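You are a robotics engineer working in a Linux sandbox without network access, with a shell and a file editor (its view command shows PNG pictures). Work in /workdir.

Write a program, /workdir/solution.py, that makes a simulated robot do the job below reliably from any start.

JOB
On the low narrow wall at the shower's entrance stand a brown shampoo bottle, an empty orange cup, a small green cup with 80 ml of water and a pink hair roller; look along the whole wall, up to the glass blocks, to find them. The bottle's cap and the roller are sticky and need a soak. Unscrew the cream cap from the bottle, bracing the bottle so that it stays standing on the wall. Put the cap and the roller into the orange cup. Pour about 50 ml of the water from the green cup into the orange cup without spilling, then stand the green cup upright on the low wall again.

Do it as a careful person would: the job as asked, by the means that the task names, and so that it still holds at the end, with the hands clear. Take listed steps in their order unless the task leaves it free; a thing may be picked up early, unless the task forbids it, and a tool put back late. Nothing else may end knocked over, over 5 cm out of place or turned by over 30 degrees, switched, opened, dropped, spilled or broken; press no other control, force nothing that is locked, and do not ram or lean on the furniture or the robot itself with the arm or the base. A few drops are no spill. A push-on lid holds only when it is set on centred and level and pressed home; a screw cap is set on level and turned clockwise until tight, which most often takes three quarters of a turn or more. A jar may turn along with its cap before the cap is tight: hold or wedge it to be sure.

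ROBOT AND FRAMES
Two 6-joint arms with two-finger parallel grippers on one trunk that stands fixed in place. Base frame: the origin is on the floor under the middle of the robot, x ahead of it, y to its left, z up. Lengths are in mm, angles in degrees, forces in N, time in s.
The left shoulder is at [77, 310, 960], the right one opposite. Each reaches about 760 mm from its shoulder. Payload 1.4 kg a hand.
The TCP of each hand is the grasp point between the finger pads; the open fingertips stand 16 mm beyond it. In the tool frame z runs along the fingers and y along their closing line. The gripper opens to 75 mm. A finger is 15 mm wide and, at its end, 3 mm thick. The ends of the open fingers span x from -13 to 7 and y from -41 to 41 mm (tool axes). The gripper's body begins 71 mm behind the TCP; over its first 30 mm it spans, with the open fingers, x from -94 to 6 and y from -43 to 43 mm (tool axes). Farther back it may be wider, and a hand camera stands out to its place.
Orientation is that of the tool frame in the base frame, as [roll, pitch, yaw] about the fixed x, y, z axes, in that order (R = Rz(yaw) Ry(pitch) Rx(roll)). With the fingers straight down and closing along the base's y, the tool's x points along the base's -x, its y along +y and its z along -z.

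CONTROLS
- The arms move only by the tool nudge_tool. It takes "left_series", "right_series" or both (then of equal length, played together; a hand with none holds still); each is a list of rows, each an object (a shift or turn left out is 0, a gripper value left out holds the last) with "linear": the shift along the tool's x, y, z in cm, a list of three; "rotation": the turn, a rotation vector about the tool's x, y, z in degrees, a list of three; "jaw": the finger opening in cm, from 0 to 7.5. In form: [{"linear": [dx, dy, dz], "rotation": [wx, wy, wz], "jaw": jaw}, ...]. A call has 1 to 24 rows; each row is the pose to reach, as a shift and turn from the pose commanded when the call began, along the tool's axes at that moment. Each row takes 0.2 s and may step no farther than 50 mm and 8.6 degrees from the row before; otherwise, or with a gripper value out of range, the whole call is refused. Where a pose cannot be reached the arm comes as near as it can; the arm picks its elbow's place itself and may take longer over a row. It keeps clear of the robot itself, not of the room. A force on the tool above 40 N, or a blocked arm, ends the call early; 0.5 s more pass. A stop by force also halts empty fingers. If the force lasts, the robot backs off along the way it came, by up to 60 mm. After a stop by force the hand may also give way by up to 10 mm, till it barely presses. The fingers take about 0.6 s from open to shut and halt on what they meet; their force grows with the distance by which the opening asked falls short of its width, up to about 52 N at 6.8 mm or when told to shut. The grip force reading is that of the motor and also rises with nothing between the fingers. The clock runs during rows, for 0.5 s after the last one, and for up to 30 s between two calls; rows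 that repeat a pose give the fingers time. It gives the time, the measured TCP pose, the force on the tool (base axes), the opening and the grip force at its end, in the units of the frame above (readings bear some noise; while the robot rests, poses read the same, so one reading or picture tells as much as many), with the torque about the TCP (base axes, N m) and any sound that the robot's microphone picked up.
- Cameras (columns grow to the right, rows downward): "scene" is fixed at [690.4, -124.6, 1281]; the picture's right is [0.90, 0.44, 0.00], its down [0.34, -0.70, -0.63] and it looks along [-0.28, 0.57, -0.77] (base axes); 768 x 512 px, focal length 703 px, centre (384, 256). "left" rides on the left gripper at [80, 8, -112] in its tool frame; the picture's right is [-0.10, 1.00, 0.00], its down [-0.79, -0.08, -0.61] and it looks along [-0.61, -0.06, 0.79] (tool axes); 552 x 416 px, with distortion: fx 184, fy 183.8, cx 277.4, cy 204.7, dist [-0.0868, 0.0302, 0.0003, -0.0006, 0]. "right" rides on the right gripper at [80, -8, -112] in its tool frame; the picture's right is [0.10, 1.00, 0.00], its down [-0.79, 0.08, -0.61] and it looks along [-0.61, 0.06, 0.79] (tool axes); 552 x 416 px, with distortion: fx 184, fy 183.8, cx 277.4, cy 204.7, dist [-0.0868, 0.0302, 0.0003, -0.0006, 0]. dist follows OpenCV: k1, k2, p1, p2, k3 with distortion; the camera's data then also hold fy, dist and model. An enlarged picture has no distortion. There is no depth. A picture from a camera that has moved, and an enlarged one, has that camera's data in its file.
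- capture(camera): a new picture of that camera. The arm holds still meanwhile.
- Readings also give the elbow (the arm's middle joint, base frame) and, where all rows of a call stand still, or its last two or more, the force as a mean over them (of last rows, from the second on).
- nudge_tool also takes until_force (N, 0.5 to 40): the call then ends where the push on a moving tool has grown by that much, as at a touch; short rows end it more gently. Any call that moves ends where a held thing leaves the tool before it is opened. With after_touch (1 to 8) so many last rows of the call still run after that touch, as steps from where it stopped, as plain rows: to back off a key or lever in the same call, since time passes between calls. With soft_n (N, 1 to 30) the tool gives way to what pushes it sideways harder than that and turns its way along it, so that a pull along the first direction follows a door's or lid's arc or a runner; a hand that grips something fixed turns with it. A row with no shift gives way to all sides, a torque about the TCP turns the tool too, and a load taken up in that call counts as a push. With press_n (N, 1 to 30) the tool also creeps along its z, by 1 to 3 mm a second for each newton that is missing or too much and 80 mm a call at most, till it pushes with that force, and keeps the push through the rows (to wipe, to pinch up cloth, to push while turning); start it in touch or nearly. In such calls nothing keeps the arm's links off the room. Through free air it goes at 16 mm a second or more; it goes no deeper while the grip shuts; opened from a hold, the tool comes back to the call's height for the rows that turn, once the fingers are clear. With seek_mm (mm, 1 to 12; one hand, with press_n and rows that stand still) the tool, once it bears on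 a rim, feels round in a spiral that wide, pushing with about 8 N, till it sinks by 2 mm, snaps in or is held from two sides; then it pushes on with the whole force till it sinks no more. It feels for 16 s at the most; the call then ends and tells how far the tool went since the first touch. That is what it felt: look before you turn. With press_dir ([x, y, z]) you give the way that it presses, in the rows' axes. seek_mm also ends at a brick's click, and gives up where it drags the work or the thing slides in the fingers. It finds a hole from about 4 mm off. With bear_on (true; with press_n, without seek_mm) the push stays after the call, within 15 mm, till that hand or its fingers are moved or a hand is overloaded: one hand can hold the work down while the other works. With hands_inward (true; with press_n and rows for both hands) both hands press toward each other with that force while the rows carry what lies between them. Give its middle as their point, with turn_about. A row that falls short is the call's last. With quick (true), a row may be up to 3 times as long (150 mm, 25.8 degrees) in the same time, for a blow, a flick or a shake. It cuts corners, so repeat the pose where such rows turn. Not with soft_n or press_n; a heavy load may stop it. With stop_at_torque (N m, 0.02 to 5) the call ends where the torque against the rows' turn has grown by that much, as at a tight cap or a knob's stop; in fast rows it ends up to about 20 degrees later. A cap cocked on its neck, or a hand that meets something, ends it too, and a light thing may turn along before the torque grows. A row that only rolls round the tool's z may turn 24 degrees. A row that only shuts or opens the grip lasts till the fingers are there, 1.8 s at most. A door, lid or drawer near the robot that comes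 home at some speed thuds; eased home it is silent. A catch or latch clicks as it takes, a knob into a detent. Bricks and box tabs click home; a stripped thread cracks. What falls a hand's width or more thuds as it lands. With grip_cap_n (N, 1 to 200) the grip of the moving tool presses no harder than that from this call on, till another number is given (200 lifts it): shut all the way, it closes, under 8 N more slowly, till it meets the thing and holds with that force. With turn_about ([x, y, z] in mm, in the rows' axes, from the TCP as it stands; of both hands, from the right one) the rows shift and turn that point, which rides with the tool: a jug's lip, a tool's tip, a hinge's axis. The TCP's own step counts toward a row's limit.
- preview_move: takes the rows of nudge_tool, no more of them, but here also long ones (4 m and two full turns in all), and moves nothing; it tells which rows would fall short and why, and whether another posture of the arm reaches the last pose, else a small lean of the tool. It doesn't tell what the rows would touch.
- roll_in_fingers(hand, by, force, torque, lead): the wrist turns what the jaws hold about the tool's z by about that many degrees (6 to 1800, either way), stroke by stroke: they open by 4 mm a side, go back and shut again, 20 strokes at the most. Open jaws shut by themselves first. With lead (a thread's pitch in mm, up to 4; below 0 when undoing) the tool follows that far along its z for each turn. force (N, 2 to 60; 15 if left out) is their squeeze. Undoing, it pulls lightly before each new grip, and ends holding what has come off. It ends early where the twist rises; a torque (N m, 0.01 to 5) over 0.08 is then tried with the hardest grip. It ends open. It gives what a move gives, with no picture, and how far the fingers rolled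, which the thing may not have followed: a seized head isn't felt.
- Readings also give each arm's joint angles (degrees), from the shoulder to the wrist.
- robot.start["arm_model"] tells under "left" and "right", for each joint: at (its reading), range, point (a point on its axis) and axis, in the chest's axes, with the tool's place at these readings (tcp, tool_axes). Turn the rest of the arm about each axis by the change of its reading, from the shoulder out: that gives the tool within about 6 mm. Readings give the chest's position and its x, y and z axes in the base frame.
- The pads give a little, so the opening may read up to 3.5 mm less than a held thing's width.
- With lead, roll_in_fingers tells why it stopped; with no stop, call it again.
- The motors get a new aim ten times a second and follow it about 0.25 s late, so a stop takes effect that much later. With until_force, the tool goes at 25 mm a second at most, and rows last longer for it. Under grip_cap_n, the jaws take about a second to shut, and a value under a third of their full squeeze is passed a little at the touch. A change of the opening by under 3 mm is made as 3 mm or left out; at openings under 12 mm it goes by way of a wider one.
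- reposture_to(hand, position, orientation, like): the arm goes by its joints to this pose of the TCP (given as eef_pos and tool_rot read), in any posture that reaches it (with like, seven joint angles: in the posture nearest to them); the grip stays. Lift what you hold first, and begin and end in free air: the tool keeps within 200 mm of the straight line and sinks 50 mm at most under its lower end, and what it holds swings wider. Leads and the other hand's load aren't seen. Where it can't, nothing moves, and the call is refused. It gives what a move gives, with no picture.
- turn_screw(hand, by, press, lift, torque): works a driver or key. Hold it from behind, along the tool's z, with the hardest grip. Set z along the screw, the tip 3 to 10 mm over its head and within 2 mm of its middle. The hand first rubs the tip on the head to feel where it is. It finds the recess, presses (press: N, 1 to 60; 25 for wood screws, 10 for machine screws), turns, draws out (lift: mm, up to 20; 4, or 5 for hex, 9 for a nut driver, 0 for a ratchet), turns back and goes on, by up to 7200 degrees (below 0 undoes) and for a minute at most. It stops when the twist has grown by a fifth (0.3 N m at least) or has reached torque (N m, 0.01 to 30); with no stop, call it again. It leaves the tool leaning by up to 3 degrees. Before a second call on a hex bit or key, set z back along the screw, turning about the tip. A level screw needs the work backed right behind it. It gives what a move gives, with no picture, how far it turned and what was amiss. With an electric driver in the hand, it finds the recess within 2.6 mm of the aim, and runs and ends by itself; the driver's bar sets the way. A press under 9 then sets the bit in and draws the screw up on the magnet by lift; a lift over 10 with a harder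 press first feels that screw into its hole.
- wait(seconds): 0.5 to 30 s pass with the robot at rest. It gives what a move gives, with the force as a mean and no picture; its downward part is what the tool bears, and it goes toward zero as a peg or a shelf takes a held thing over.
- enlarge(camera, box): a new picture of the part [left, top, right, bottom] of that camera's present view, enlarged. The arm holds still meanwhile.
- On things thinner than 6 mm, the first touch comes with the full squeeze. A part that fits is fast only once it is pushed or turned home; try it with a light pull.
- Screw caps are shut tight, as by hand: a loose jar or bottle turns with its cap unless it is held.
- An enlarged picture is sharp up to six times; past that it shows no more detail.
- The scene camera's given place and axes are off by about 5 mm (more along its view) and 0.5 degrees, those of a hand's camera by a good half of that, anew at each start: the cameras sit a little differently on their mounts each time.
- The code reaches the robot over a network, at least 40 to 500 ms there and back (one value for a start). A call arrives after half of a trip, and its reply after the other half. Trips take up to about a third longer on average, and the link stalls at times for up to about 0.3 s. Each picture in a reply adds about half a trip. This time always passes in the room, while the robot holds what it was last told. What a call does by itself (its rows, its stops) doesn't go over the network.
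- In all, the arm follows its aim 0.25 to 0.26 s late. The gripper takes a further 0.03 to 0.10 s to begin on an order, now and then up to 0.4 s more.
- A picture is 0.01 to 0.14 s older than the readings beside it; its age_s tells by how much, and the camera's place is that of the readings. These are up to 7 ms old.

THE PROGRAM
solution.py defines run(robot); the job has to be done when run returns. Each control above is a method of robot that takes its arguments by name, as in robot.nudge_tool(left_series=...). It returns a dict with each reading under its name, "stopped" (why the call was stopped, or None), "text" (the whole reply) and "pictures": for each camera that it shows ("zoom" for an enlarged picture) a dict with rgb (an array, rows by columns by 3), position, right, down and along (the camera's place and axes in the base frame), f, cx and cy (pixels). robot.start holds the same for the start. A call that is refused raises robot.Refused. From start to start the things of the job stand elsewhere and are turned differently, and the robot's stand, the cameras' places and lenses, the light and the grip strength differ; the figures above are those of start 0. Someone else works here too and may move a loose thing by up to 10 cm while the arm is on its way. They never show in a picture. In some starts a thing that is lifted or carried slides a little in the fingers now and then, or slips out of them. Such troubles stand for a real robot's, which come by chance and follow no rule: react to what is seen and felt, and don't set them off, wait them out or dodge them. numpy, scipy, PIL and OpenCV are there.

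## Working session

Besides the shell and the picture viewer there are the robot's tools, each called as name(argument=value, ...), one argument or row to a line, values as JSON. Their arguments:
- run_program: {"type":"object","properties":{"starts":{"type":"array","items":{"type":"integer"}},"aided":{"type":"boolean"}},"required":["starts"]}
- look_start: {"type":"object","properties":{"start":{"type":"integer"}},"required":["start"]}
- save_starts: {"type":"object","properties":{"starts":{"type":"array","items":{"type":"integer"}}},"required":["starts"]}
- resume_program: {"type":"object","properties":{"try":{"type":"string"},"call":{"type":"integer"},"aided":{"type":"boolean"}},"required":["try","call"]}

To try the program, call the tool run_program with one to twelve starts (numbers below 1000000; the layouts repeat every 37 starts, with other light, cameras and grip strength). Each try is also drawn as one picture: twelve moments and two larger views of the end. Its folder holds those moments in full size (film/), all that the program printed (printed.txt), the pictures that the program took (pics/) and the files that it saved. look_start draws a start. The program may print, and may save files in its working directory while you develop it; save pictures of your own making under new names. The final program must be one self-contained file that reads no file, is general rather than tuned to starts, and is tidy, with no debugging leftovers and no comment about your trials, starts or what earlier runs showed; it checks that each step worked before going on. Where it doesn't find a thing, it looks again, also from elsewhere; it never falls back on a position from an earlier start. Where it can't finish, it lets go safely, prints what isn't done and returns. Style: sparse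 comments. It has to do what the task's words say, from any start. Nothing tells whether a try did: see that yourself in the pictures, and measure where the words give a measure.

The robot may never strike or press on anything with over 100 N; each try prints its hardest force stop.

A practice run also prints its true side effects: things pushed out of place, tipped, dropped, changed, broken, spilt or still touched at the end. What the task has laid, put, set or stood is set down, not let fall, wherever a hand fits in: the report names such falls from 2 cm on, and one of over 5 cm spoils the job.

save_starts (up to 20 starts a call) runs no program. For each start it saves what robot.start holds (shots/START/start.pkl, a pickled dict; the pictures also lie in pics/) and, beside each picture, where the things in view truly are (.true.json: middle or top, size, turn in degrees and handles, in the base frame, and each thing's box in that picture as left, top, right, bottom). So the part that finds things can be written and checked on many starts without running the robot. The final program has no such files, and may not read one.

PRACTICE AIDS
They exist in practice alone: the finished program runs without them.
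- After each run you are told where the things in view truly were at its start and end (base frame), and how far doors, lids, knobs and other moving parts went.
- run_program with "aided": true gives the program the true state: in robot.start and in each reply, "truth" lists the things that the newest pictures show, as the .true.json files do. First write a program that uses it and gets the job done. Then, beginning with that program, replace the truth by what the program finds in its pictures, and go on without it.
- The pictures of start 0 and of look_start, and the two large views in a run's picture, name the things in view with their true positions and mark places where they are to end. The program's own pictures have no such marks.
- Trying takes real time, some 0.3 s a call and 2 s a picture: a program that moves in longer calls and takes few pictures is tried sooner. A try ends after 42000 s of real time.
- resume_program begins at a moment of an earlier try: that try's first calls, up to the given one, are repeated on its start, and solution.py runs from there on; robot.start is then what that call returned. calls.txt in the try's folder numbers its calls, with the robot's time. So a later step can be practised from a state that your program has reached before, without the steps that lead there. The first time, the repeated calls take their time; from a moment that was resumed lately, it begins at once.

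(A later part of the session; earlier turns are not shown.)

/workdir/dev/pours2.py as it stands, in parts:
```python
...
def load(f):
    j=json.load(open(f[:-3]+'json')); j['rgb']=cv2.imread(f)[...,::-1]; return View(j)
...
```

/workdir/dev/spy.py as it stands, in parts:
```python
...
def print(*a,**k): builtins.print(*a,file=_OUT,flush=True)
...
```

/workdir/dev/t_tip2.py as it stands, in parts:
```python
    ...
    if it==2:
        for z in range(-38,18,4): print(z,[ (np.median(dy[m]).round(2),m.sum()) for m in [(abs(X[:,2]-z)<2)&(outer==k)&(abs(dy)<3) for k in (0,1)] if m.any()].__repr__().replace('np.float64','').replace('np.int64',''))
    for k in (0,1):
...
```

run_program(
  starts=[302,265,311,312,313,314,315,316,317,318,319,320],
)

```text
start 302: the program ran to its end; ended at 847 s after 542 calls; force stops 0; side effects: none; picture: runs/068_start302/film.png
truly, at the start (base frame, mm): shampoo bottle middle [360.0, 351.0, 521.0], turned -68.0 degrees; shampoo bottle cap middle [360.0, 351.0, 615.0], turned -68.0 degrees; rinsing cup middle [364.0, 169.0, 488.0], turned 88.0 degrees; heated roller middle [338.0, 19.0, 470.0], turned -156.0 degrees; dosing cup middle [350.0, 256.0, 470.0], turned 0.0 degrees; shower ledge top [350.0, 180.0, 440.0], turned 0.0 degrees
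truly, at the end (base frame, mm): shampoo bottle middle [362.0, 350.0, 521.0], turned -66.0 degrees; shampoo bottle cap middle [366.0, 170.0, 458.0], turned 162.0 degrees; rinsing cup middle [361.0, 167.0, 488.0], turned 85.0 degrees; heated roller middle [355.0, 167.0, 498.0], turned -159.0 degrees; dosing cup middle [366.0, 240.0, 470.0], turned -36.0 degrees; shower ledge top [350.0, 180.0, 440.0], turned 0.0 degrees; washing machine program dial middle [675.0, -475.0, 776.0], turned to -0.0 degrees (shut 0.0, open 315.0)
truly, parts that move: washing machine soap drawer slides from 0 (shut) to 200 (open) mm: 0 at the start, 0 to 0 on the way, 0 at the end; washing machine program dial turns from 0 (shut) to 315 (open) degrees: -0 at the start, -0 to -0 on the way, -0 at the end
Done.

start 265: the program ran to its end; ended at 824 s after 564 calls; force stops 0; side effects: none; picture: runs/068_start265/film.png
truly, at the start (base frame, mm): shampoo bottle middle [360.0, 351.0, 521.0], turned -68.0 degrees; shampoo bottle cap middle [360.0, 351.0, 615.0], turned -68.0 degrees; rinsing cup middle [364.0, 169.0, 488.0], turned 88.0 degrees; heated roller middle [338.0, 19.0, 470.0], turned -156.0 degrees; dosing cup middle [350.0, 256.0, 470.0], turned 0.0 degrees; shower ledge top [350.0, 180.0, 440.0], turned 0.0 degrees
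truly, at the end (base frame, mm): shampoo bottle middle [361.0, 349.0, 521.0], turned -65.0 degrees; shampoo bottle cap middle [372.0, 164.0, 458.0], turned 171.0 degrees; rinsing cup middle [364.0, 167.0, 488.0], turned 88.0 degrees; heated roller middle [356.0, 170.0, 497.0], turned -117.0 degrees; dosing cup middle [362.0, 243.0, 470.0], turned 0.0 degrees; shower ledge top [350.0, 180.0, 440.0], turned 0.0 degrees; washing machine soap drawer middle [766.0, -294.0, 770.0], slid to 0.0 (shut 0.0, open 200.0)
truly, parts that move: washing machine soap drawer slides from 0 (shut) to 200 (open) mm: 0 at the start, 0 to 0 on the way, 0 at the end; washing machine program dial turns from 0 (shut) to 315 (open) degrees: -0 at the start, -0 to -0 on the way, -0 at the end
Trouble: moved: roller
Done.

start 311: the program ran to its end; ended at 1062 s after 618 calls; force stops 0; side effects: none; picture: runs/068_start311/film.png
truly, at the start (base frame, mm): shampoo bottle middle [347.0, 301.0, 521.0], turned 111.0 degrees; shampoo bottle cap middle [347.0, 301.0, 615.0], turned 110.0 degrees; rinsing cup middle [345.0, 128.0, 488.0], turned -125.0 degrees; heated roller middle [354.0, 32.0, 470.0], turned 69.0 degrees; dosing cup middle [350.0, 220.0, 470.0], turned 0.0 degrees; shower ledge top [350.0, 180.0, 440.0], turned 0.0 degrees
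truly, at the end (base frame, mm): shampoo bottle middle [352.0, 300.0, 521.0], turned 110.0 degrees; shampoo bottle cap middle [350.0, 132.0, 458.0], turned -76.0 degrees; rinsing cup middle [354.0, 125.0, 488.0], turned -125.0 degrees; heated roller middle [358.0, 119.0, 497.0], turned 79.0 degrees; dosing cup middle [368.0, 204.0, 470.0], turned 0.0 degrees; shower ledge top [350.0, 180.0, 440.0], turned 0.0 degrees; washing machine program dial middle [675.0, -475.0, 776.0], turned to -0.0 degrees (shut 0.0, open 315.0)
truly, parts that move: washing machine program dial turns from 0 (shut) to 315 (open) degrees: -0 at the start, -0 to -0 on the way, -0 at the end; washing machine soap drawer slides from 0 (shut) to 200 (open) mm: 0 at the start, 0 to 0 on the way, 0 at the end
Trouble: moved: roller
Done.

start 312: the program ran to its end; ended at 764 s after 515 calls; force stops 0; side effects: none; picture: runs/068_start312/film.png
truly, at the start (base frame, mm): shampoo bottle middle [544.0, 48.0, 521.0], turned -102.0 degrees; shampoo bottle cap middle [544.0, 48.0, 615.0], turned -102.0 degrees; rinsing cup middle [361.0, -131.0, 488.0], turned 38.0 degrees; heated roller middle [318.0, -198.0, 470.0], turned -44.0 degrees; dosing cup middle [482.0, -31.0, 470.0], turned 39.0 degrees; shower ledge top [410.0, -84.0, 440.0], turned -45.0 degrees
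truly, at the end (base frame, mm): shampoo bottle middle [537.0, 39.0, 521.0], turned -105.0 degrees; shampoo bottle cap middle [355.0, -125.0, 458.0], turned -102.0 degrees; rinsing cup middle [361.0, -131.0, 488.0], turned 39.0 degrees; heated roller middle [364.0, -139.0, 497.0], turned -66.0 degrees; dosing cup middle [448.0, -59.0, 470.0], turned 2.0 degrees; shower ledge top [410.0, -84.0, 440.0], turned -45.0 degrees
truly, parts that move: washing machine soap drawer slides from 0 (shut) to 200 (open) mm: 0 at the start, 0 to 0 on the way, 0 at the end
Trouble: moved: roller
Done.

start 313: the program ran to its end; ended at 1055 s after 690 calls; force stops 0; side effects: none; picture: runs/068_start313/film.png
truly, at the start (base frame, mm): shampoo bottle middle [628.0, 443.0, 521.0], turned -147.0 degrees; shampoo bottle cap middle [628.0, 443.0, 615.0], turned -147.0 degrees; rinsing cup middle [478.0, 256.0, 488.0], turned -137.0 degrees; heated roller middle [387.0, 164.0, 470.0], turned 106.0 degrees; dosing cup middle [560.0, 327.0, 470.0], turned 125.0 degrees; shower ledge top [516.0, 304.0, 440.0], turned -45.0 degrees; washing machine soap drawer middle [475.0, -326.0, 770.0], slid to 0.0 (shut 0.0, open 200.0); washing machine program dial middle [283.0, -389.0, 776.0], turned to -0.0 degrees (shut 0.0, open 315.0)
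truly, at the end (base frame, mm): shampoo bottle middle [642.0, 429.0, 521.0], turned -147.0 degrees; shampoo bottle cap middle [470.0, 243.0, 457.0], turned 175.0 degrees; rinsing cup middle [463.0, 237.0, 488.0], turned -138.0 degrees; heated roller middle [455.0, 236.0, 497.0], turned 128.0 degrees; dosing cup middle [554.0, 334.0, 470.0], turned 125.0 degrees; shower ledge top [516.0, 304.0, 440.0], turned -45.0 degrees; washing machine program dial middle [283.0, -389.0, 776.0], turned to -0.0 degrees (shut 0.0, open 315.0); washing machine soap drawer middle [475.0, -326.0, 770.0], slid to 0.0 (shut 0.0, open 200.0); washing machine power button middle [179.0, -504.0, 760.0], slid to -0.0 (shut 0.0, open 2.0)
truly, parts that move: washing machine soap drawer slides from 0 (shut) to 200 (open) mm: 0 at the start, 0 to 0 on the way, 0 at the end; washing machine program dial turns from 0 (shut) to 315 (open) degrees: -0 at the start, -0 to -0 on the way, -0 at the end; washing machine power button slides from 0 (shut) to 2 (open) mm: -0 at the start, -0 to -0 on the way, -0 at the end; washing machine start button slides from 0 (shut) to 2 (open) mm: -0 at the start, -0 to -0 on the way, -0 at the end
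Trouble: the green does not show where it was
Done.

start 314: the program ran to its end; ended at 794 s after 392 calls; force stops 0; side effects: none; picture: runs/068_start314/film.png
truly, at the start (base frame, mm): shampoo bottle middle [479.0, -1.0, 521.0], turned -127.0 degrees; shampoo bottle cap middle [479.0, -1.0, 615.0], turned -127.0 degrees; rinsing cup middle [321.0, -165.0, 488.0], turned -126.0 degrees; heated roller middle [252.0, -221.0, 470.0], turned 129.0 degrees; dosing cup middle [412.0, -98.0, 470.0], turned 137.0 degrees; shower ledge top [374.0, -120.0, 440.0], turned -45.0 degrees; washing machine soap drawer middle [333.0, -750.0, 770.0], slid to 0.0 (shut 0.0, open 200.0)
truly, at the end (base frame, mm): shampoo bottle middle [474.0, -14.0, 521.0], turned -131.0 degrees; shampoo bottle cap middle [309.0, -175.0, 458.0], turned 134.0 degrees; rinsing cup middle [316.0, -171.0, 488.0], turned -128.0 degrees; heated roller middle [322.0, -168.0, 497.0], turned 111.0 degrees; dosing cup middle [401.0, -98.0, 470.0], turned 138.0 degrees; shower ledge top [374.0, -120.0, 440.0], turned -45.0 degrees
truly, parts that move: washing machine soap drawer slides from 0 (shut) to 200 (open) mm: 0 at the start, 0 to 0 on the way, 0 at the end
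Trouble: moved: bottle
Done.

start 315: the program ran to its end; ended at 858 s after 496 calls; force stops 0; side effects: none; picture: runs/068_start315/film.png
truly, at the start (base frame, mm): shampoo bottle middle [339.0, 346.0, 521.0], turned -169.0 degrees; shampoo bottle cap middle [339.0, 346.0, 615.0], turned -169.0 degrees; rinsing cup middle [343.0, 92.0, 488.0], turned 93.0 degrees; heated roller middle [364.0, -37.0, 470.0], turned -161.0 degrees; dosing cup middle [339.0, 221.0, 470.0], turned -124.0 degrees; shower ledge top [350.0, 180.0, 440.0], turned 0.0 degrees
truly, at the end (base frame, mm): shampoo bottle middle [351.0, 345.0, 521.0], turned -165.0 degrees; shampoo bottle cap middle [344.0, 50.0, 458.0], turned 143.0 degrees; rinsing cup middle [349.0, 56.0, 488.0], turned 93.0 degrees; heated roller middle [353.0, 61.0, 497.0], turned -143.0 degrees; dosing cup middle [359.0, 128.0, 470.0], turned -85.0 degrees; shower ledge top [350.0, 180.0, 440.0], turned 0.0 degrees; washing machine program dial middle [675.0, -475.0, 776.0], turned to -0.0 degrees (shut 0.0, open 315.0)
truly, parts that move: washing machine soap drawer slides from 0 (shut) to 200 (open) mm: 0 at the start, 0 to 0 on the way, 0 at the end; washing machine program dial turns from 0 (shut) to 315 (open) degrees: -0 at the start, -0 to -0 on the way, -0 at the end
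Done.

start 316: the program ran to its end; ended at 859 s after 465 calls; force stops 0; side effects: none; picture: runs/068_start316/film.png
truly, at the start (base frame, mm): shampoo bottle middle [535.0, 9.0, 521.0], turned 53.0 degrees; shampoo bottle cap middle [535.0, 9.0, 615.0], turned 52.0 degrees; rinsing cup middle [351.0, -140.0, 488.0], turned 130.0 degrees; heated roller middle [243.0, -235.0, 470.0], turned -151.0 degrees; dosing cup middle [448.0, -59.0, 470.0], turned -173.0 degrees; shower ledge top [374.0, -120.0, 440.0], turned -45.0 degrees
truly, at the end (base frame, mm): shampoo bottle middle [507.0, 4.0, 521.0], turned 53.0 degrees; shampoo bottle cap middle [359.0, -144.0, 462.0], turned 56.0 degrees; rinsing cup middle [351.0, -139.0, 488.0], turned 131.0 degrees; heated roller middle [350.0, -135.0, 506.0], turned -140.0 degrees; dosing cup middle [419.0, -83.0, 470.0], turned -133.0 degrees; shower ledge top [374.0, -120.0, 440.0], turned -45.0 degrees
Done.

start 317: the program ran to its end; ended at 929 s after 538 calls; force stops 0; side effects: none; picture: runs/068_start317/film.png
truly, at the start (base frame, mm): shampoo bottle middle [345.0, 282.0, 521.0], turned -122.0 degrees; shampoo bottle cap middle [345.0, 282.0, 615.0], turned -122.0 degrees; rinsing cup middle [350.0, 84.0, 488.0], turned 0.0 degrees; heated roller middle [365.0, 12.0, 470.0], turned 44.0 degrees; dosing cup middle [355.0, 180.0, 470.0], turned -111.0 degrees; shower ledge top [350.0, 130.0, 440.0], turned 0.0 degrees
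truly, at the end (base frame, mm): shampoo bottle middle [347.0, 279.0, 521.0], turned -119.0 degrees; shampoo bottle cap middle [366.0, 48.0, 458.0], turned -64.0 degrees; rinsing cup middle [358.0, 48.0, 488.0], turned 0.0 degrees; heated roller middle [353.0, 53.0, 497.0], turned 50.0 degrees; dosing cup middle [356.0, 120.0, 470.0], turned -29.0 degrees; shower ledge top [350.0, 130.0, 440.0], turned 0.0 degrees; washing machine program dial middle [675.0, -525.0, 776.0], turned to -0.0 degrees (shut 0.0, open 315.0)
truly, parts that move: washing machine program dial turns from 0 (shut) to 315 (open) degrees: -0 at the start, -0 to -0 on the way, -0 at the end; washing machine soap drawer slides from 0 (shut) to 200 (open) mm: 0 at the start, 0 to 0 on the way, 0 at the end
Done.

start 318: the program ran to its end; ended at 1004 s after 576 calls; force stops 0; side effects: none; picture: runs/068_start318/film.png
truly, at the start (base frame, mm): shampoo bottle middle [343.0, 360.0, 521.0], turned -119.0 degrees; shampoo bottle cap middle [343.0, 360.0, 615.0], turned -120.0 degrees; rinsing cup middle [350.0, 126.0, 488.0], turned 0.0 degrees; heated roller middle [348.0, 0.0, 470.0], turned 152.0 degrees; dosing cup middle [339.0, 266.0, 470.0], turned -157.0 degrees; shower ledge top [350.0, 180.0, 440.0], turned 0.0 degrees
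truly, at the end (base frame, mm): shampoo bottle middle [349.0, 357.0, 521.0], turned -109.0 degrees; shampoo bottle cap middle [345.0, 132.0, 460.0], turned 145.0 degrees; rinsing cup middle [352.0, 127.0, 488.0], turned -2.0 degrees; heated roller middle [351.0, 120.0, 504.0], turned 168.0 degrees; dosing cup middle [364.0, 201.0, 470.0], turned -79.0 degrees; shower ledge top [350.0, 180.0, 440.0], turned 0.0 degrees
truly, parts that move: washing machine soap drawer slides from 0 (shut) to 200 (open) mm: 0 at the start, 0 to 0 on the way, 0 at the end; washing machine program dial turns from 0 (shut) to 315 (open) degrees: -0 at the start, -0 to -0 on the way, -0 at the end
Done.

start 319: the program ran to its end; ended at 556 s after 377 calls; force stops 0; side effects: none; picture: runs/068_start319/film.png
truly, at the start (base frame, mm): shampoo bottle middle [330.0, 256.0, 521.0], turned 86.0 degrees; shampoo bottle cap middle [330.0, 256.0, 615.0], turned 86.0 degrees; rinsing cup middle [345.0, 49.0, 488.0], turned -46.0 degrees; heated roller middle [324.0, -42.0, 470.0], turned -93.0 degrees; dosing cup middle [341.0, 151.0, 470.0], turned -108.0 degrees; shower ledge top [350.0, 180.0, 440.0], turned 0.0 degrees
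truly, at the end (base frame, mm): shampoo bottle middle [366.0, 256.0, 521.0], turned 66.0 degrees; shampoo bottle cap middle [347.0, 42.0, 458.0], turned 41.0 degrees; rinsing cup middle [345.0, 50.0, 488.0], turned -46.0 degrees; heated roller middle [339.0, 55.0, 497.0], turned -81.0 degrees; dosing cup middle [358.0, 143.0, 470.0], turned -93.0 degrees; shower ledge top [350.0, 180.0, 440.0], turned 0.0 degrees; washing machine program dial middle [675.0, -475.0, 776.0], turned to -0.0 degrees (shut 0.0, open 315.0)
truly, parts that move: washing machine soap drawer slides from 0 (shut) to 200 (open) mm: 0 at the start, 0 to 0 on the way, 0 at the end; washing machine program dial turns from 0 (shut) to 315 (open) degrees: -0 at the start, -0 to -0 on the way, -0 at the end
Done.

start 320: the program ran to its end; ended at 983 s after 590 calls; force stops 0; side effects: none; picture: runs/068_start320/film.png
truly, at the start (base frame, mm): shampoo bottle middle [344.0, 365.0, 521.0], turned 108.0 degrees; shampoo bottle cap middle [344.0, 365.0, 615.0], turned 108.0 degrees; rinsing cup middle [350.0, 131.0, 488.0], turned 0.0 degrees; heated roller middle [361.0, 62.0, 470.0], turned 16.0 degrees; dosing cup middle [352.0, 251.0, 470.0], turned -115.0 degrees; shower ledge top [350.0, 180.0, 440.0], turned 0.0 degrees
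truly, at the end (base frame, mm): shampoo bottle middle [351.0, 363.0, 521.0], turned 106.0 degrees; shampoo bottle cap middle [358.0, 126.0, 458.0], turned -14.0 degrees; rinsing cup middle [353.0, 133.0, 488.0], turned -1.0 degrees; heated roller middle [348.0, 139.0, 497.0], turned 15.0 degrees; dosing cup middle [367.0, 207.0, 470.0], turned -76.0 degrees; shower ledge top [350.0, 180.0, 440.0], turned 0.0 degrees
truly, parts that move: washing machine soap drawer slides from 0 (shut) to 200 (open) mm: 0 at the start, 0 to 0 on the way, 0 at the end; washing machine program dial turns from 0 (shut) to 315 (open) degrees: -0 at the start, -0 to -0 on the way, -0 at the end
Done.
```

```bash
cd /workdir/dev; python3 pours.py 068 | sed 's/np.float64//g'; cat pours2.py
```

```text
068_start265 [(63.1), None] None
068_start302 [(62.1), None] None
068_start311 [(61.1), (9.2)] 51.9
068_start312 [(63.6), None] None
068_start313 [(64.1), (63.6), None] None
068_start314 [(61.1), (9.6)] 51.5
068_start315 [(61.6), (12.4)] 49.2
068_start316 [(63.1), (14.0)] 49.1
068_start317 [(63.1), None] None
068_start318 [(64.1), None] None
068_start319 [(62.6), (11.6)] 51.0
068_start320 [(62.6), (12.4)] 50.2
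import sys,glob,json
for f in ['geo','vis','fit','kin','room','arm','plan']: exec(compile(open(f+'.py').read(),f+'.py','exec'))
def load(f):
    j=json.load(open(f[:-3]+'json')); j['rgb']=cv2.imread(f)[...,::-1]; return View(j)
ims=[]
for run in sys.argv[1:]:
    d=glob.glob(f'/workdir/runs/{run}')[0]; eye=np.array(json.load(open(d+'/pics/000_scene.json'))['position']); out=[]
    fs=[f for f in sorted(glob.glob(d+'/pics/*zoom.png'),key=lambda f:int(f.split('/')[-1].split('_')[0]))]
    js=[json.load(open(f[:-3]+'json')) for f in fs]
    first=next(i for i,j in enumerate(js) if np.linalg.norm(j['position']-eye)<1 and j['f']>3500)
    for f,j in list(zip(fs,js))[first:]:
        if np.linalg.norm(j['position']-eye)>1 and j['f']>400:
            v=load(f); h,w=v.free.shape; r=v.R@v.rays(np.array([[w/2,h/2]]))[0]; p=v.p+r*(470-v.p[2])/r[2]-30*UP
            c=Thing('green',p); c,m=refit(v,c,[12,12,12,3,3,0],(),(12,8,5,3,2,1,1),rim=True); l=waterline(v,c)
            out.append((l and round(float(water(l)),1),round(m.share,2))); ims.append(cv2.resize(cv2.imread(f),(400,300)))
    print(run,out)
cv2.imwrite('/tmp/p.png',np.hstack(ims))
```

View /tmp/q.png

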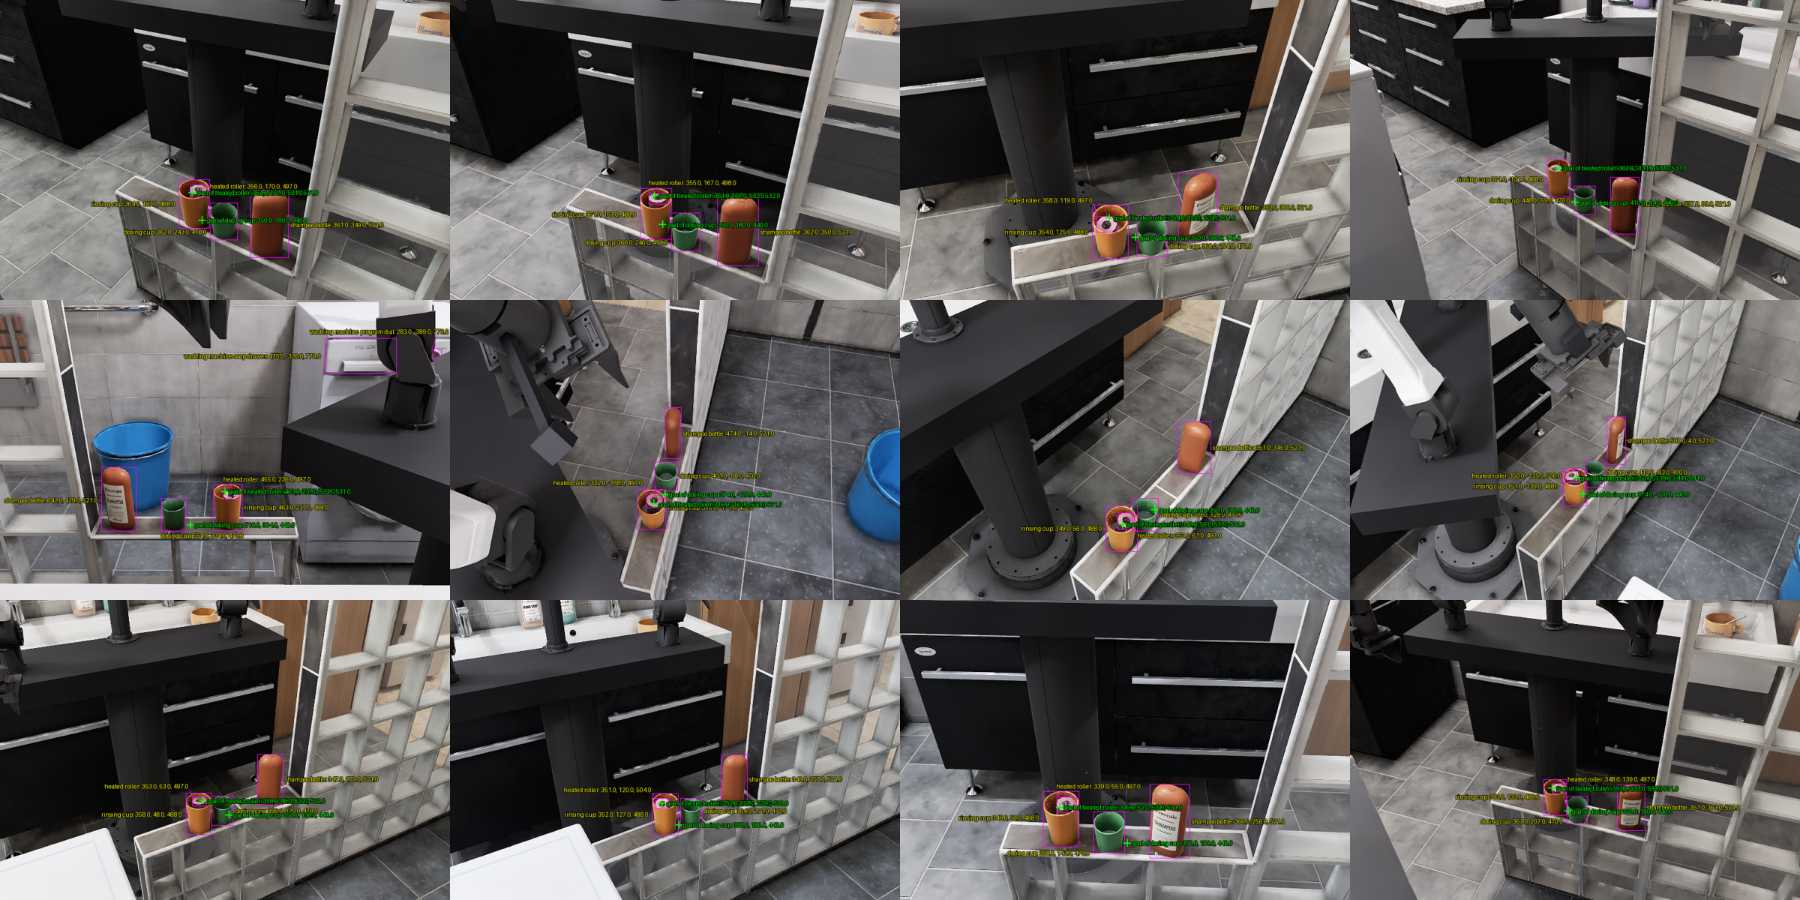

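View /tmp/p.png

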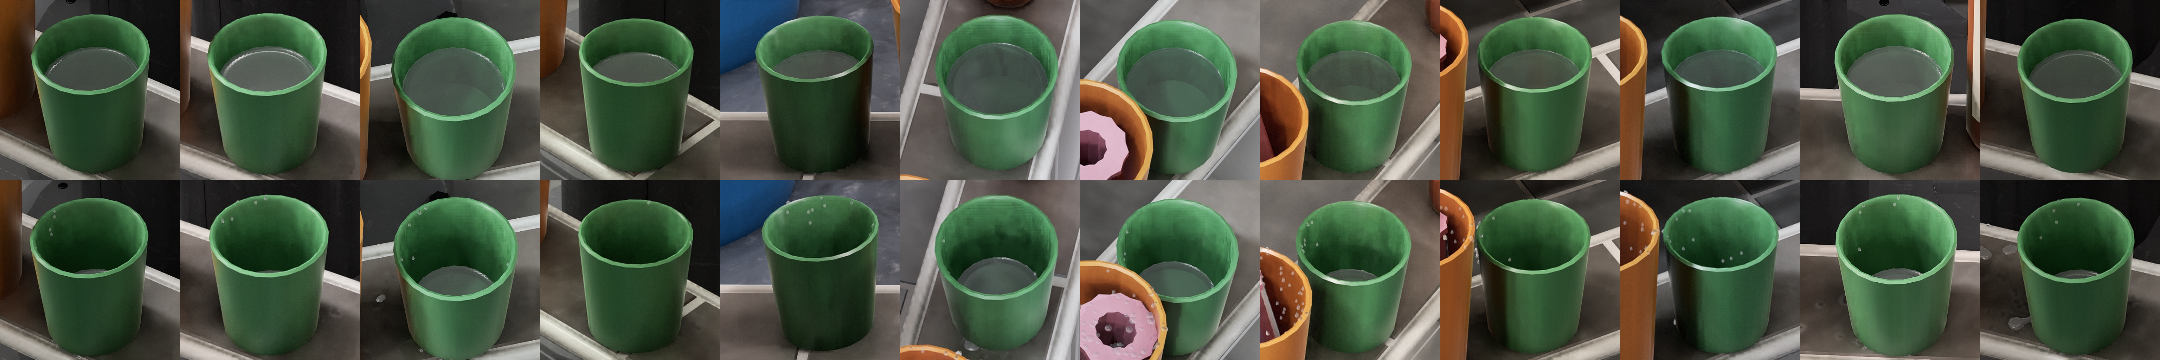

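```bash
cd /workdir/dev; python3 pours2.py 068_start265 068_start302 068_start312 068_start313 068_start317 068_start318; cd ../runs/068_start313; python3 - <<'EOF'
import cv2,glob,json,numpy as np
fs=sorted(glob.glob('pics/*zoom.png'),key=lambda f:int(f[5:].split('_')[0]))
js=[json.load(open(f[:-3]+'json')) for f in fs]
first=next(i for i,j in enumerate(js) if j['f']>3500)
fs=fs[first:first+30]
ims=[]
for f in fs:
    im=cv2.imread(f); j=json.load(open(f[:-3]+'json'))
    if j['f']<300: im=im[90:300,137:417]
    im=cv2.resize(im,(320,240)); cv2.putText(im,f[5:8],(3,15),0,0.5,(0,255,255)); ims.append(im)
ims+=[0*ims[0]]*(-len(ims)%6)
cv2.imwrite('/tmp/a.png',np.vstack([np.hstack(ims[i:i+6]) for i in range(0,len(ims),6)]))
EOF
```

```text
068_start265 []
068_start302 [(12.0, 0.71)]
068_start312 [(12.4, 0.69)]
068_start313 [(59.7, 0.69), (12.4, 0.77)]
068_start317 [(13.6, 0.72)]
068_start318 [(13.6, 0.68)]
```

View /tmp/a.png

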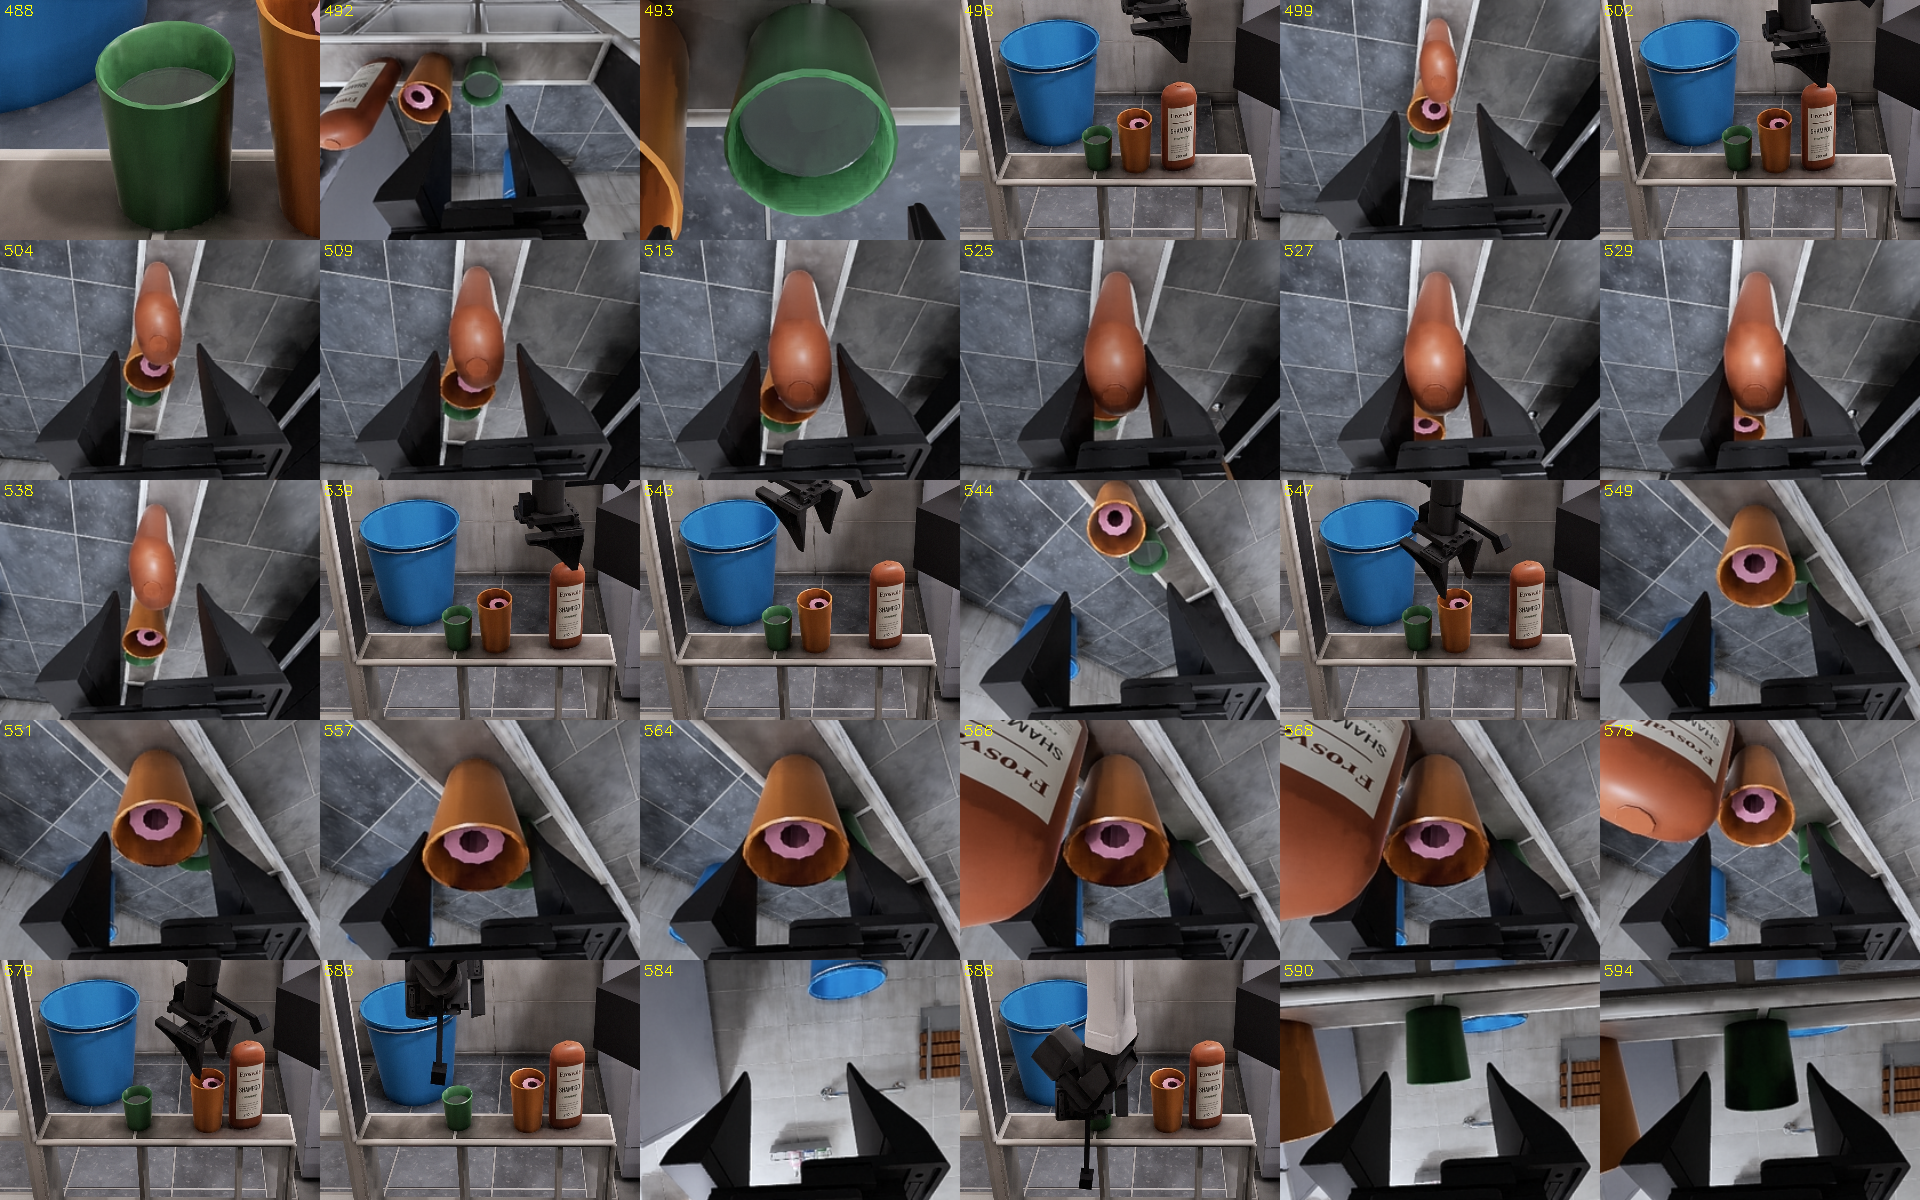

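```bash
cd /workdir/dev; cat exp.txt | head -30; echo ----; cat t_water.py; echo ----; cat t_water2.py; echo; python3 - <<'EOF'
import json,glob
f=sorted(glob.glob('/workdir/shots/0/**/*.true.json',recursive=True))[0]
print(json.dumps(json.load(open(f)))[:2500])
EOF
grep -l -i "ml" ../runs/*/printed.txt | head -20
```

```text
heading,way,inset=90,180,(17,24,28)
first=27
calls=[[33,40,47,54,61,66],[72,76,77,71,64,57,50,43,36,29,27]]
----
from mock import *
start,log=pickle.load(open('../runs/015_start16/log.pkl','rb'))
for n,p in (310,[448,-67,440]),(376,[451,-64,440]):
    P=dict(log[n-1][2]['pictures']['zoom']); P['rgb']=cv2.imdecode(P['rgb'],1); v=View(P)
    cup=Thing('green',p); m,_=fit(v,[cup],[standing(cup,20)],reaches=(12,8,5,3,2,1,1)); print(m,cup.p,v.f/np.linalg.norm(cup.p-v.p))
    h=np.arange(4,64,1.)
    away=aim(bearing(cup.p-v.p)+np.arange(-20,21,5),0)[...,2]
    X=cup.p+h[:,None,None]*UP+(23.3+.09*h)[:,None,None]*away
    rgb=np.median(sample(v.rgb,v.project(X)),1); s=np.median(sample(v.hsv,v.project(X)),1)
    print(' '.join(f'{a:.0f}:{c[1]:.2f}/{c[2]:.0f}' for a,b,c in zip(h,rgb,s)))
    im=v.raw[...,::-1].copy()
    for z,r in (60,29.9),(60,28.2),(0,24.5),(39,26.7),(18,24.9):
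        for q in v.project(cup.p+lathe((z,r))): cv2.circle(im,np.round(q).astype(int).tolist(),1,(0,0,255),-1)
    cv2.imwrite(f'/tmp/w{n}.png',im[60:450,230:570])
cv2.imwrite('/tmp/p.png',cv2.resize(np.hstack([cv2.imread(f'/tmp/w{n}.png') for n in(310,376)]),None,fx=1.8,fy=1.8))
----
from mock import *
out=[]
for i in range(40):
    s,T=loadshot(i); v=View(s['pictures']['scene'])
    cup=Thing('green',T['dosing cup']['centre'][:2]+[440]); m,_=fit(v,[cup],[standing(cup,20)],reaches=(12,8,5,3,2,1,1))
    heights=np.arange(10,58,.25); away=aim(bearing(cup.p-v.p)+np.arange(-20,21,5),0)[...,2]
    X=cup.p+heights[:,None,None]*UP+(23.3+.09*heights)[:,None,None]*away
    sat=np.median(sample(v.hsv[...,1],v.project(X)),1); rise=sat[24:]-sat[:-24]; k=rise.argmax()
    l=heights[k+12]
    if sound(m[0]) and rise[k]>.1: out.append(l); print(i,l,round(water(l)),round(rise[k],2),end=' | ')
print(np.mean(out),np.sort(out))
print(T['dosing cup'])

{"time_s": 0.0, "things": [{"name": "shampoo bottle", "centre": [654.0, 463.0, 521.0], "size": [68.0, 41.0, 162.0], "yaw": -44.0, "tilt": 0, "foot_top_z": [440.0, 602.0], "box": [272, 207, 292, 253]}, {"name": "shampoo bottle cap", "centre": [654.0, 463.0, 615.0], "size": [31.0, 31.0, 22.0], "yaw": -44.0, "tilt": 0, "foot_top_z": [604.0, 626.0], "box": [278, 247, 290, 259]}, {"name": "rinsing cup", "centre": [426.0, 214.0, 488.0], "size": [68.0, 66.0, 95.0], "yaw": -45.0, "tilt": 0, "foot_top_z": [440.0, 535.0], "box": [160, 157, 197, 194]}, {"name": "heated roller", "centre": [363.0, 179.0, 470.0], "size": [38.0, 36.0, 60.0], "yaw": 24.0, "tilt": 0, "foot_top_z": [440.0, 500.0], "box": [146, 140, 173, 163]}, {"name": "dosing cup", "centre": [513.0, 286.0, 470.0], "size": [60.0, 58.0, 60.0], "yaw": 142.0, "tilt": 0, "foot_top_z": [440.0, 500.0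], "box": [205, 180, 226, 206]}, {"name": "shower ledge", "top": [516.0, 304.0, 440.0], "size": [72.0, 440.0], "yaw": -45.0}, {"name": "washing machine soap drawer", "centre": [475.0, -326.0, 770.0], "handles": [[404.0, -248.0, 751.0]], "moves": "slides", "axis": [-0.71, 0.71, 0.0], "now": 0.0, "shut_open": [0.0, 200.0], "box": [-218, 294, -85, 369]}, {"name": "washing machine program dial", "centre": [283.0, -389.0, 776.0], "handles": [[281.0, -387.0, 776.0]], "moves": "turns", "axis": [0.71, -0.71, 0.0], "pivot": [290.0, -396.0, 776.0], "now": -0.0, "shut_open": [0.0, 315.0]}]}
../runs/031_start16/printed.txt
../runs/031_start18/printed.txt
../runs/031_start3/printed.txt
../runs/038_start1/printed.txt
../runs/038_start18/printed.txt
../runs/038_start29/printed.txt
../runs/038_start33/printed.txt
../runs/038_start7/printed.txt
../runs/040_start11/printed.txt
../runs/040_start16/printed.txt
../runs/040_start17/printed.txt
../runs/040_start20/printed.txt
../runs/040_start26/printed.txt
../runs/040_start6/printed.txt
../runs/041_start0/printed.txt
../runs/041_start1/printed.txt
../runs/041_start14/printed.txt
../runs/041_start17/printed.txt
../runs/041_start20/printed.txt
../runs/041_start33/printed.txt
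```

```bash
cd /workdir; grep -ril "spil" runs/*/*.txt | head; grep -n -i "spil\|water(\|level" dev/e*.py dev/x*.py dev/t_*.py dev/t[0-9]*.py | cut -c1-220 | head -40; grep -n -A8 "^def water(" dev/old/*/plan.py dev/old/plan1.py | grep -i "radius =\|z = np" | cut -c1-150; ls runs | sed 's/_start.*//' | uniq -c | tr '\n' ' '
```

```text
dev/e10.py:28:    m,_=fit(view,[g],[[10,10,0,1,1,0]],reaches=(8,5,3,2,1,1)); l=waterline(view,g); builtins.print('level',l,'left',l and 1.71*(l-3.3),m)
dev/x2.py:6:    room.origin,room.R,room.level,room.box=S['origin'],S['R'],S['level'],S['box']
dev/t_295.py:10:state=dict(model=s0['arm_model'],chest=s0['chest position'],origin=room.origin,R=room.R,level=room.level,box=room.box,things={k:(t.p,t.R,len(t.parts)) for k,t in room.things.items()},
dev/t_hs.py:12:    levels = inside - 0.4 * (seen(wide + 7) + seen(-wide - 7))
dev/t_hs.py:13:    score = np.maximum(levels.mean(1), 0.7*levels[:,3:].mean(1))
dev/t_water2.py:10:    if sound(m[0]) and rise[k]>.1: out.append(l); print(i,l,round(water(l)),round(rise[k],2),end=' | ')
dev/t2.py:2:print([round(water(l),1) for l in (11,13.85,39.5)], [round(water(60,t),1) for t in (35,49,59,70,76)], tilt_to_keep(water(39.5)), tilt_to_keep(13))
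dev/old/v1/plan.py-285-    z = np.arange(2.25, 60, 0.5)
dev/old/v1/plan.py-286-    radius = 23.3 + 0.09 * z
dev/old/v10/plan.py-324-    z = np.arange(3.5, 60, 0.25)
dev/old/v10/plan.py-325-    radius = 21.6 + 0.085 * z
dev/old/v11/plan.py-324-    z = np.arange(3.5, 60, 0.25)
dev/old/v11/plan.py-325-    radius = 21.6 + 0.085 * z
dev/old/v2/plan.py-294-    z = np.arange(3.5, 60, 0.25)
dev/old/v2/plan.py-295-    radius = 21.6 + 0.085 * z
dev/old/v3/plan.py-298-    z = np.arange(3.5, 60, 0.25)
dev/old/v3/plan.py-299-    radius = 21.6 + 0.085 * z
dev/old/v4/plan.py-298-    z = np.arange(3.5, 60, 0.25)
dev/old/v4/plan.py-299-    radius = 21.6 + 0.085 * z
dev/old/v5/plan.py-296-    z = np.arange(3.5, 60, 0.25)
dev/old/v5/plan.py-297-    radius = 21.6 + 0.085 * z
dev/old/v6/plan.py-298-    z = np.arange(3.5, 60, 0.25)
dev/old/v6/plan.py-299-    radius = 21.6 + 0.085 * z
dev/old/v7/plan.py-301-    z = np.arange(3.5, 60, 0.25)
dev/old/v7/plan.py-302-    radius = 21.6 + 0.085 * z
dev/old/v8/plan.py-324-    z = np.arange(3.5, 60, 0.25)
dev/old/v8/plan.py-325-    radius = 21.6 + 0.085 * z
dev/old/v9/plan.py-324-    z = np.arange(3.5, 60, 0.25)
dev/old/v9/plan.py-325-    radius = 21.6 + 0.085 * z
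      1 003       1 004       1 005       5 006       1 007       1 008       1 009       1 010       1 011       1 012       1 013       2 014       2 015       1 016       1 017       1 018       1 019       1 020       1 021       1 022       1 023       3 024       1 025       1 026       1 027       1 028       1 029       1 030       6 031       1 032       1 033       1 034       1 035       1 036       1 037       6 038       1 039       6 040       8 041       1 042       1 043      12 044       1 045      12 050       1 051       1 052      10 053       1 054      10 055       1 056       1 057       1 058       1 059      10 060      12 061       1 062       1 063       1 064       1 065       1 066      12 067      12 068 
```

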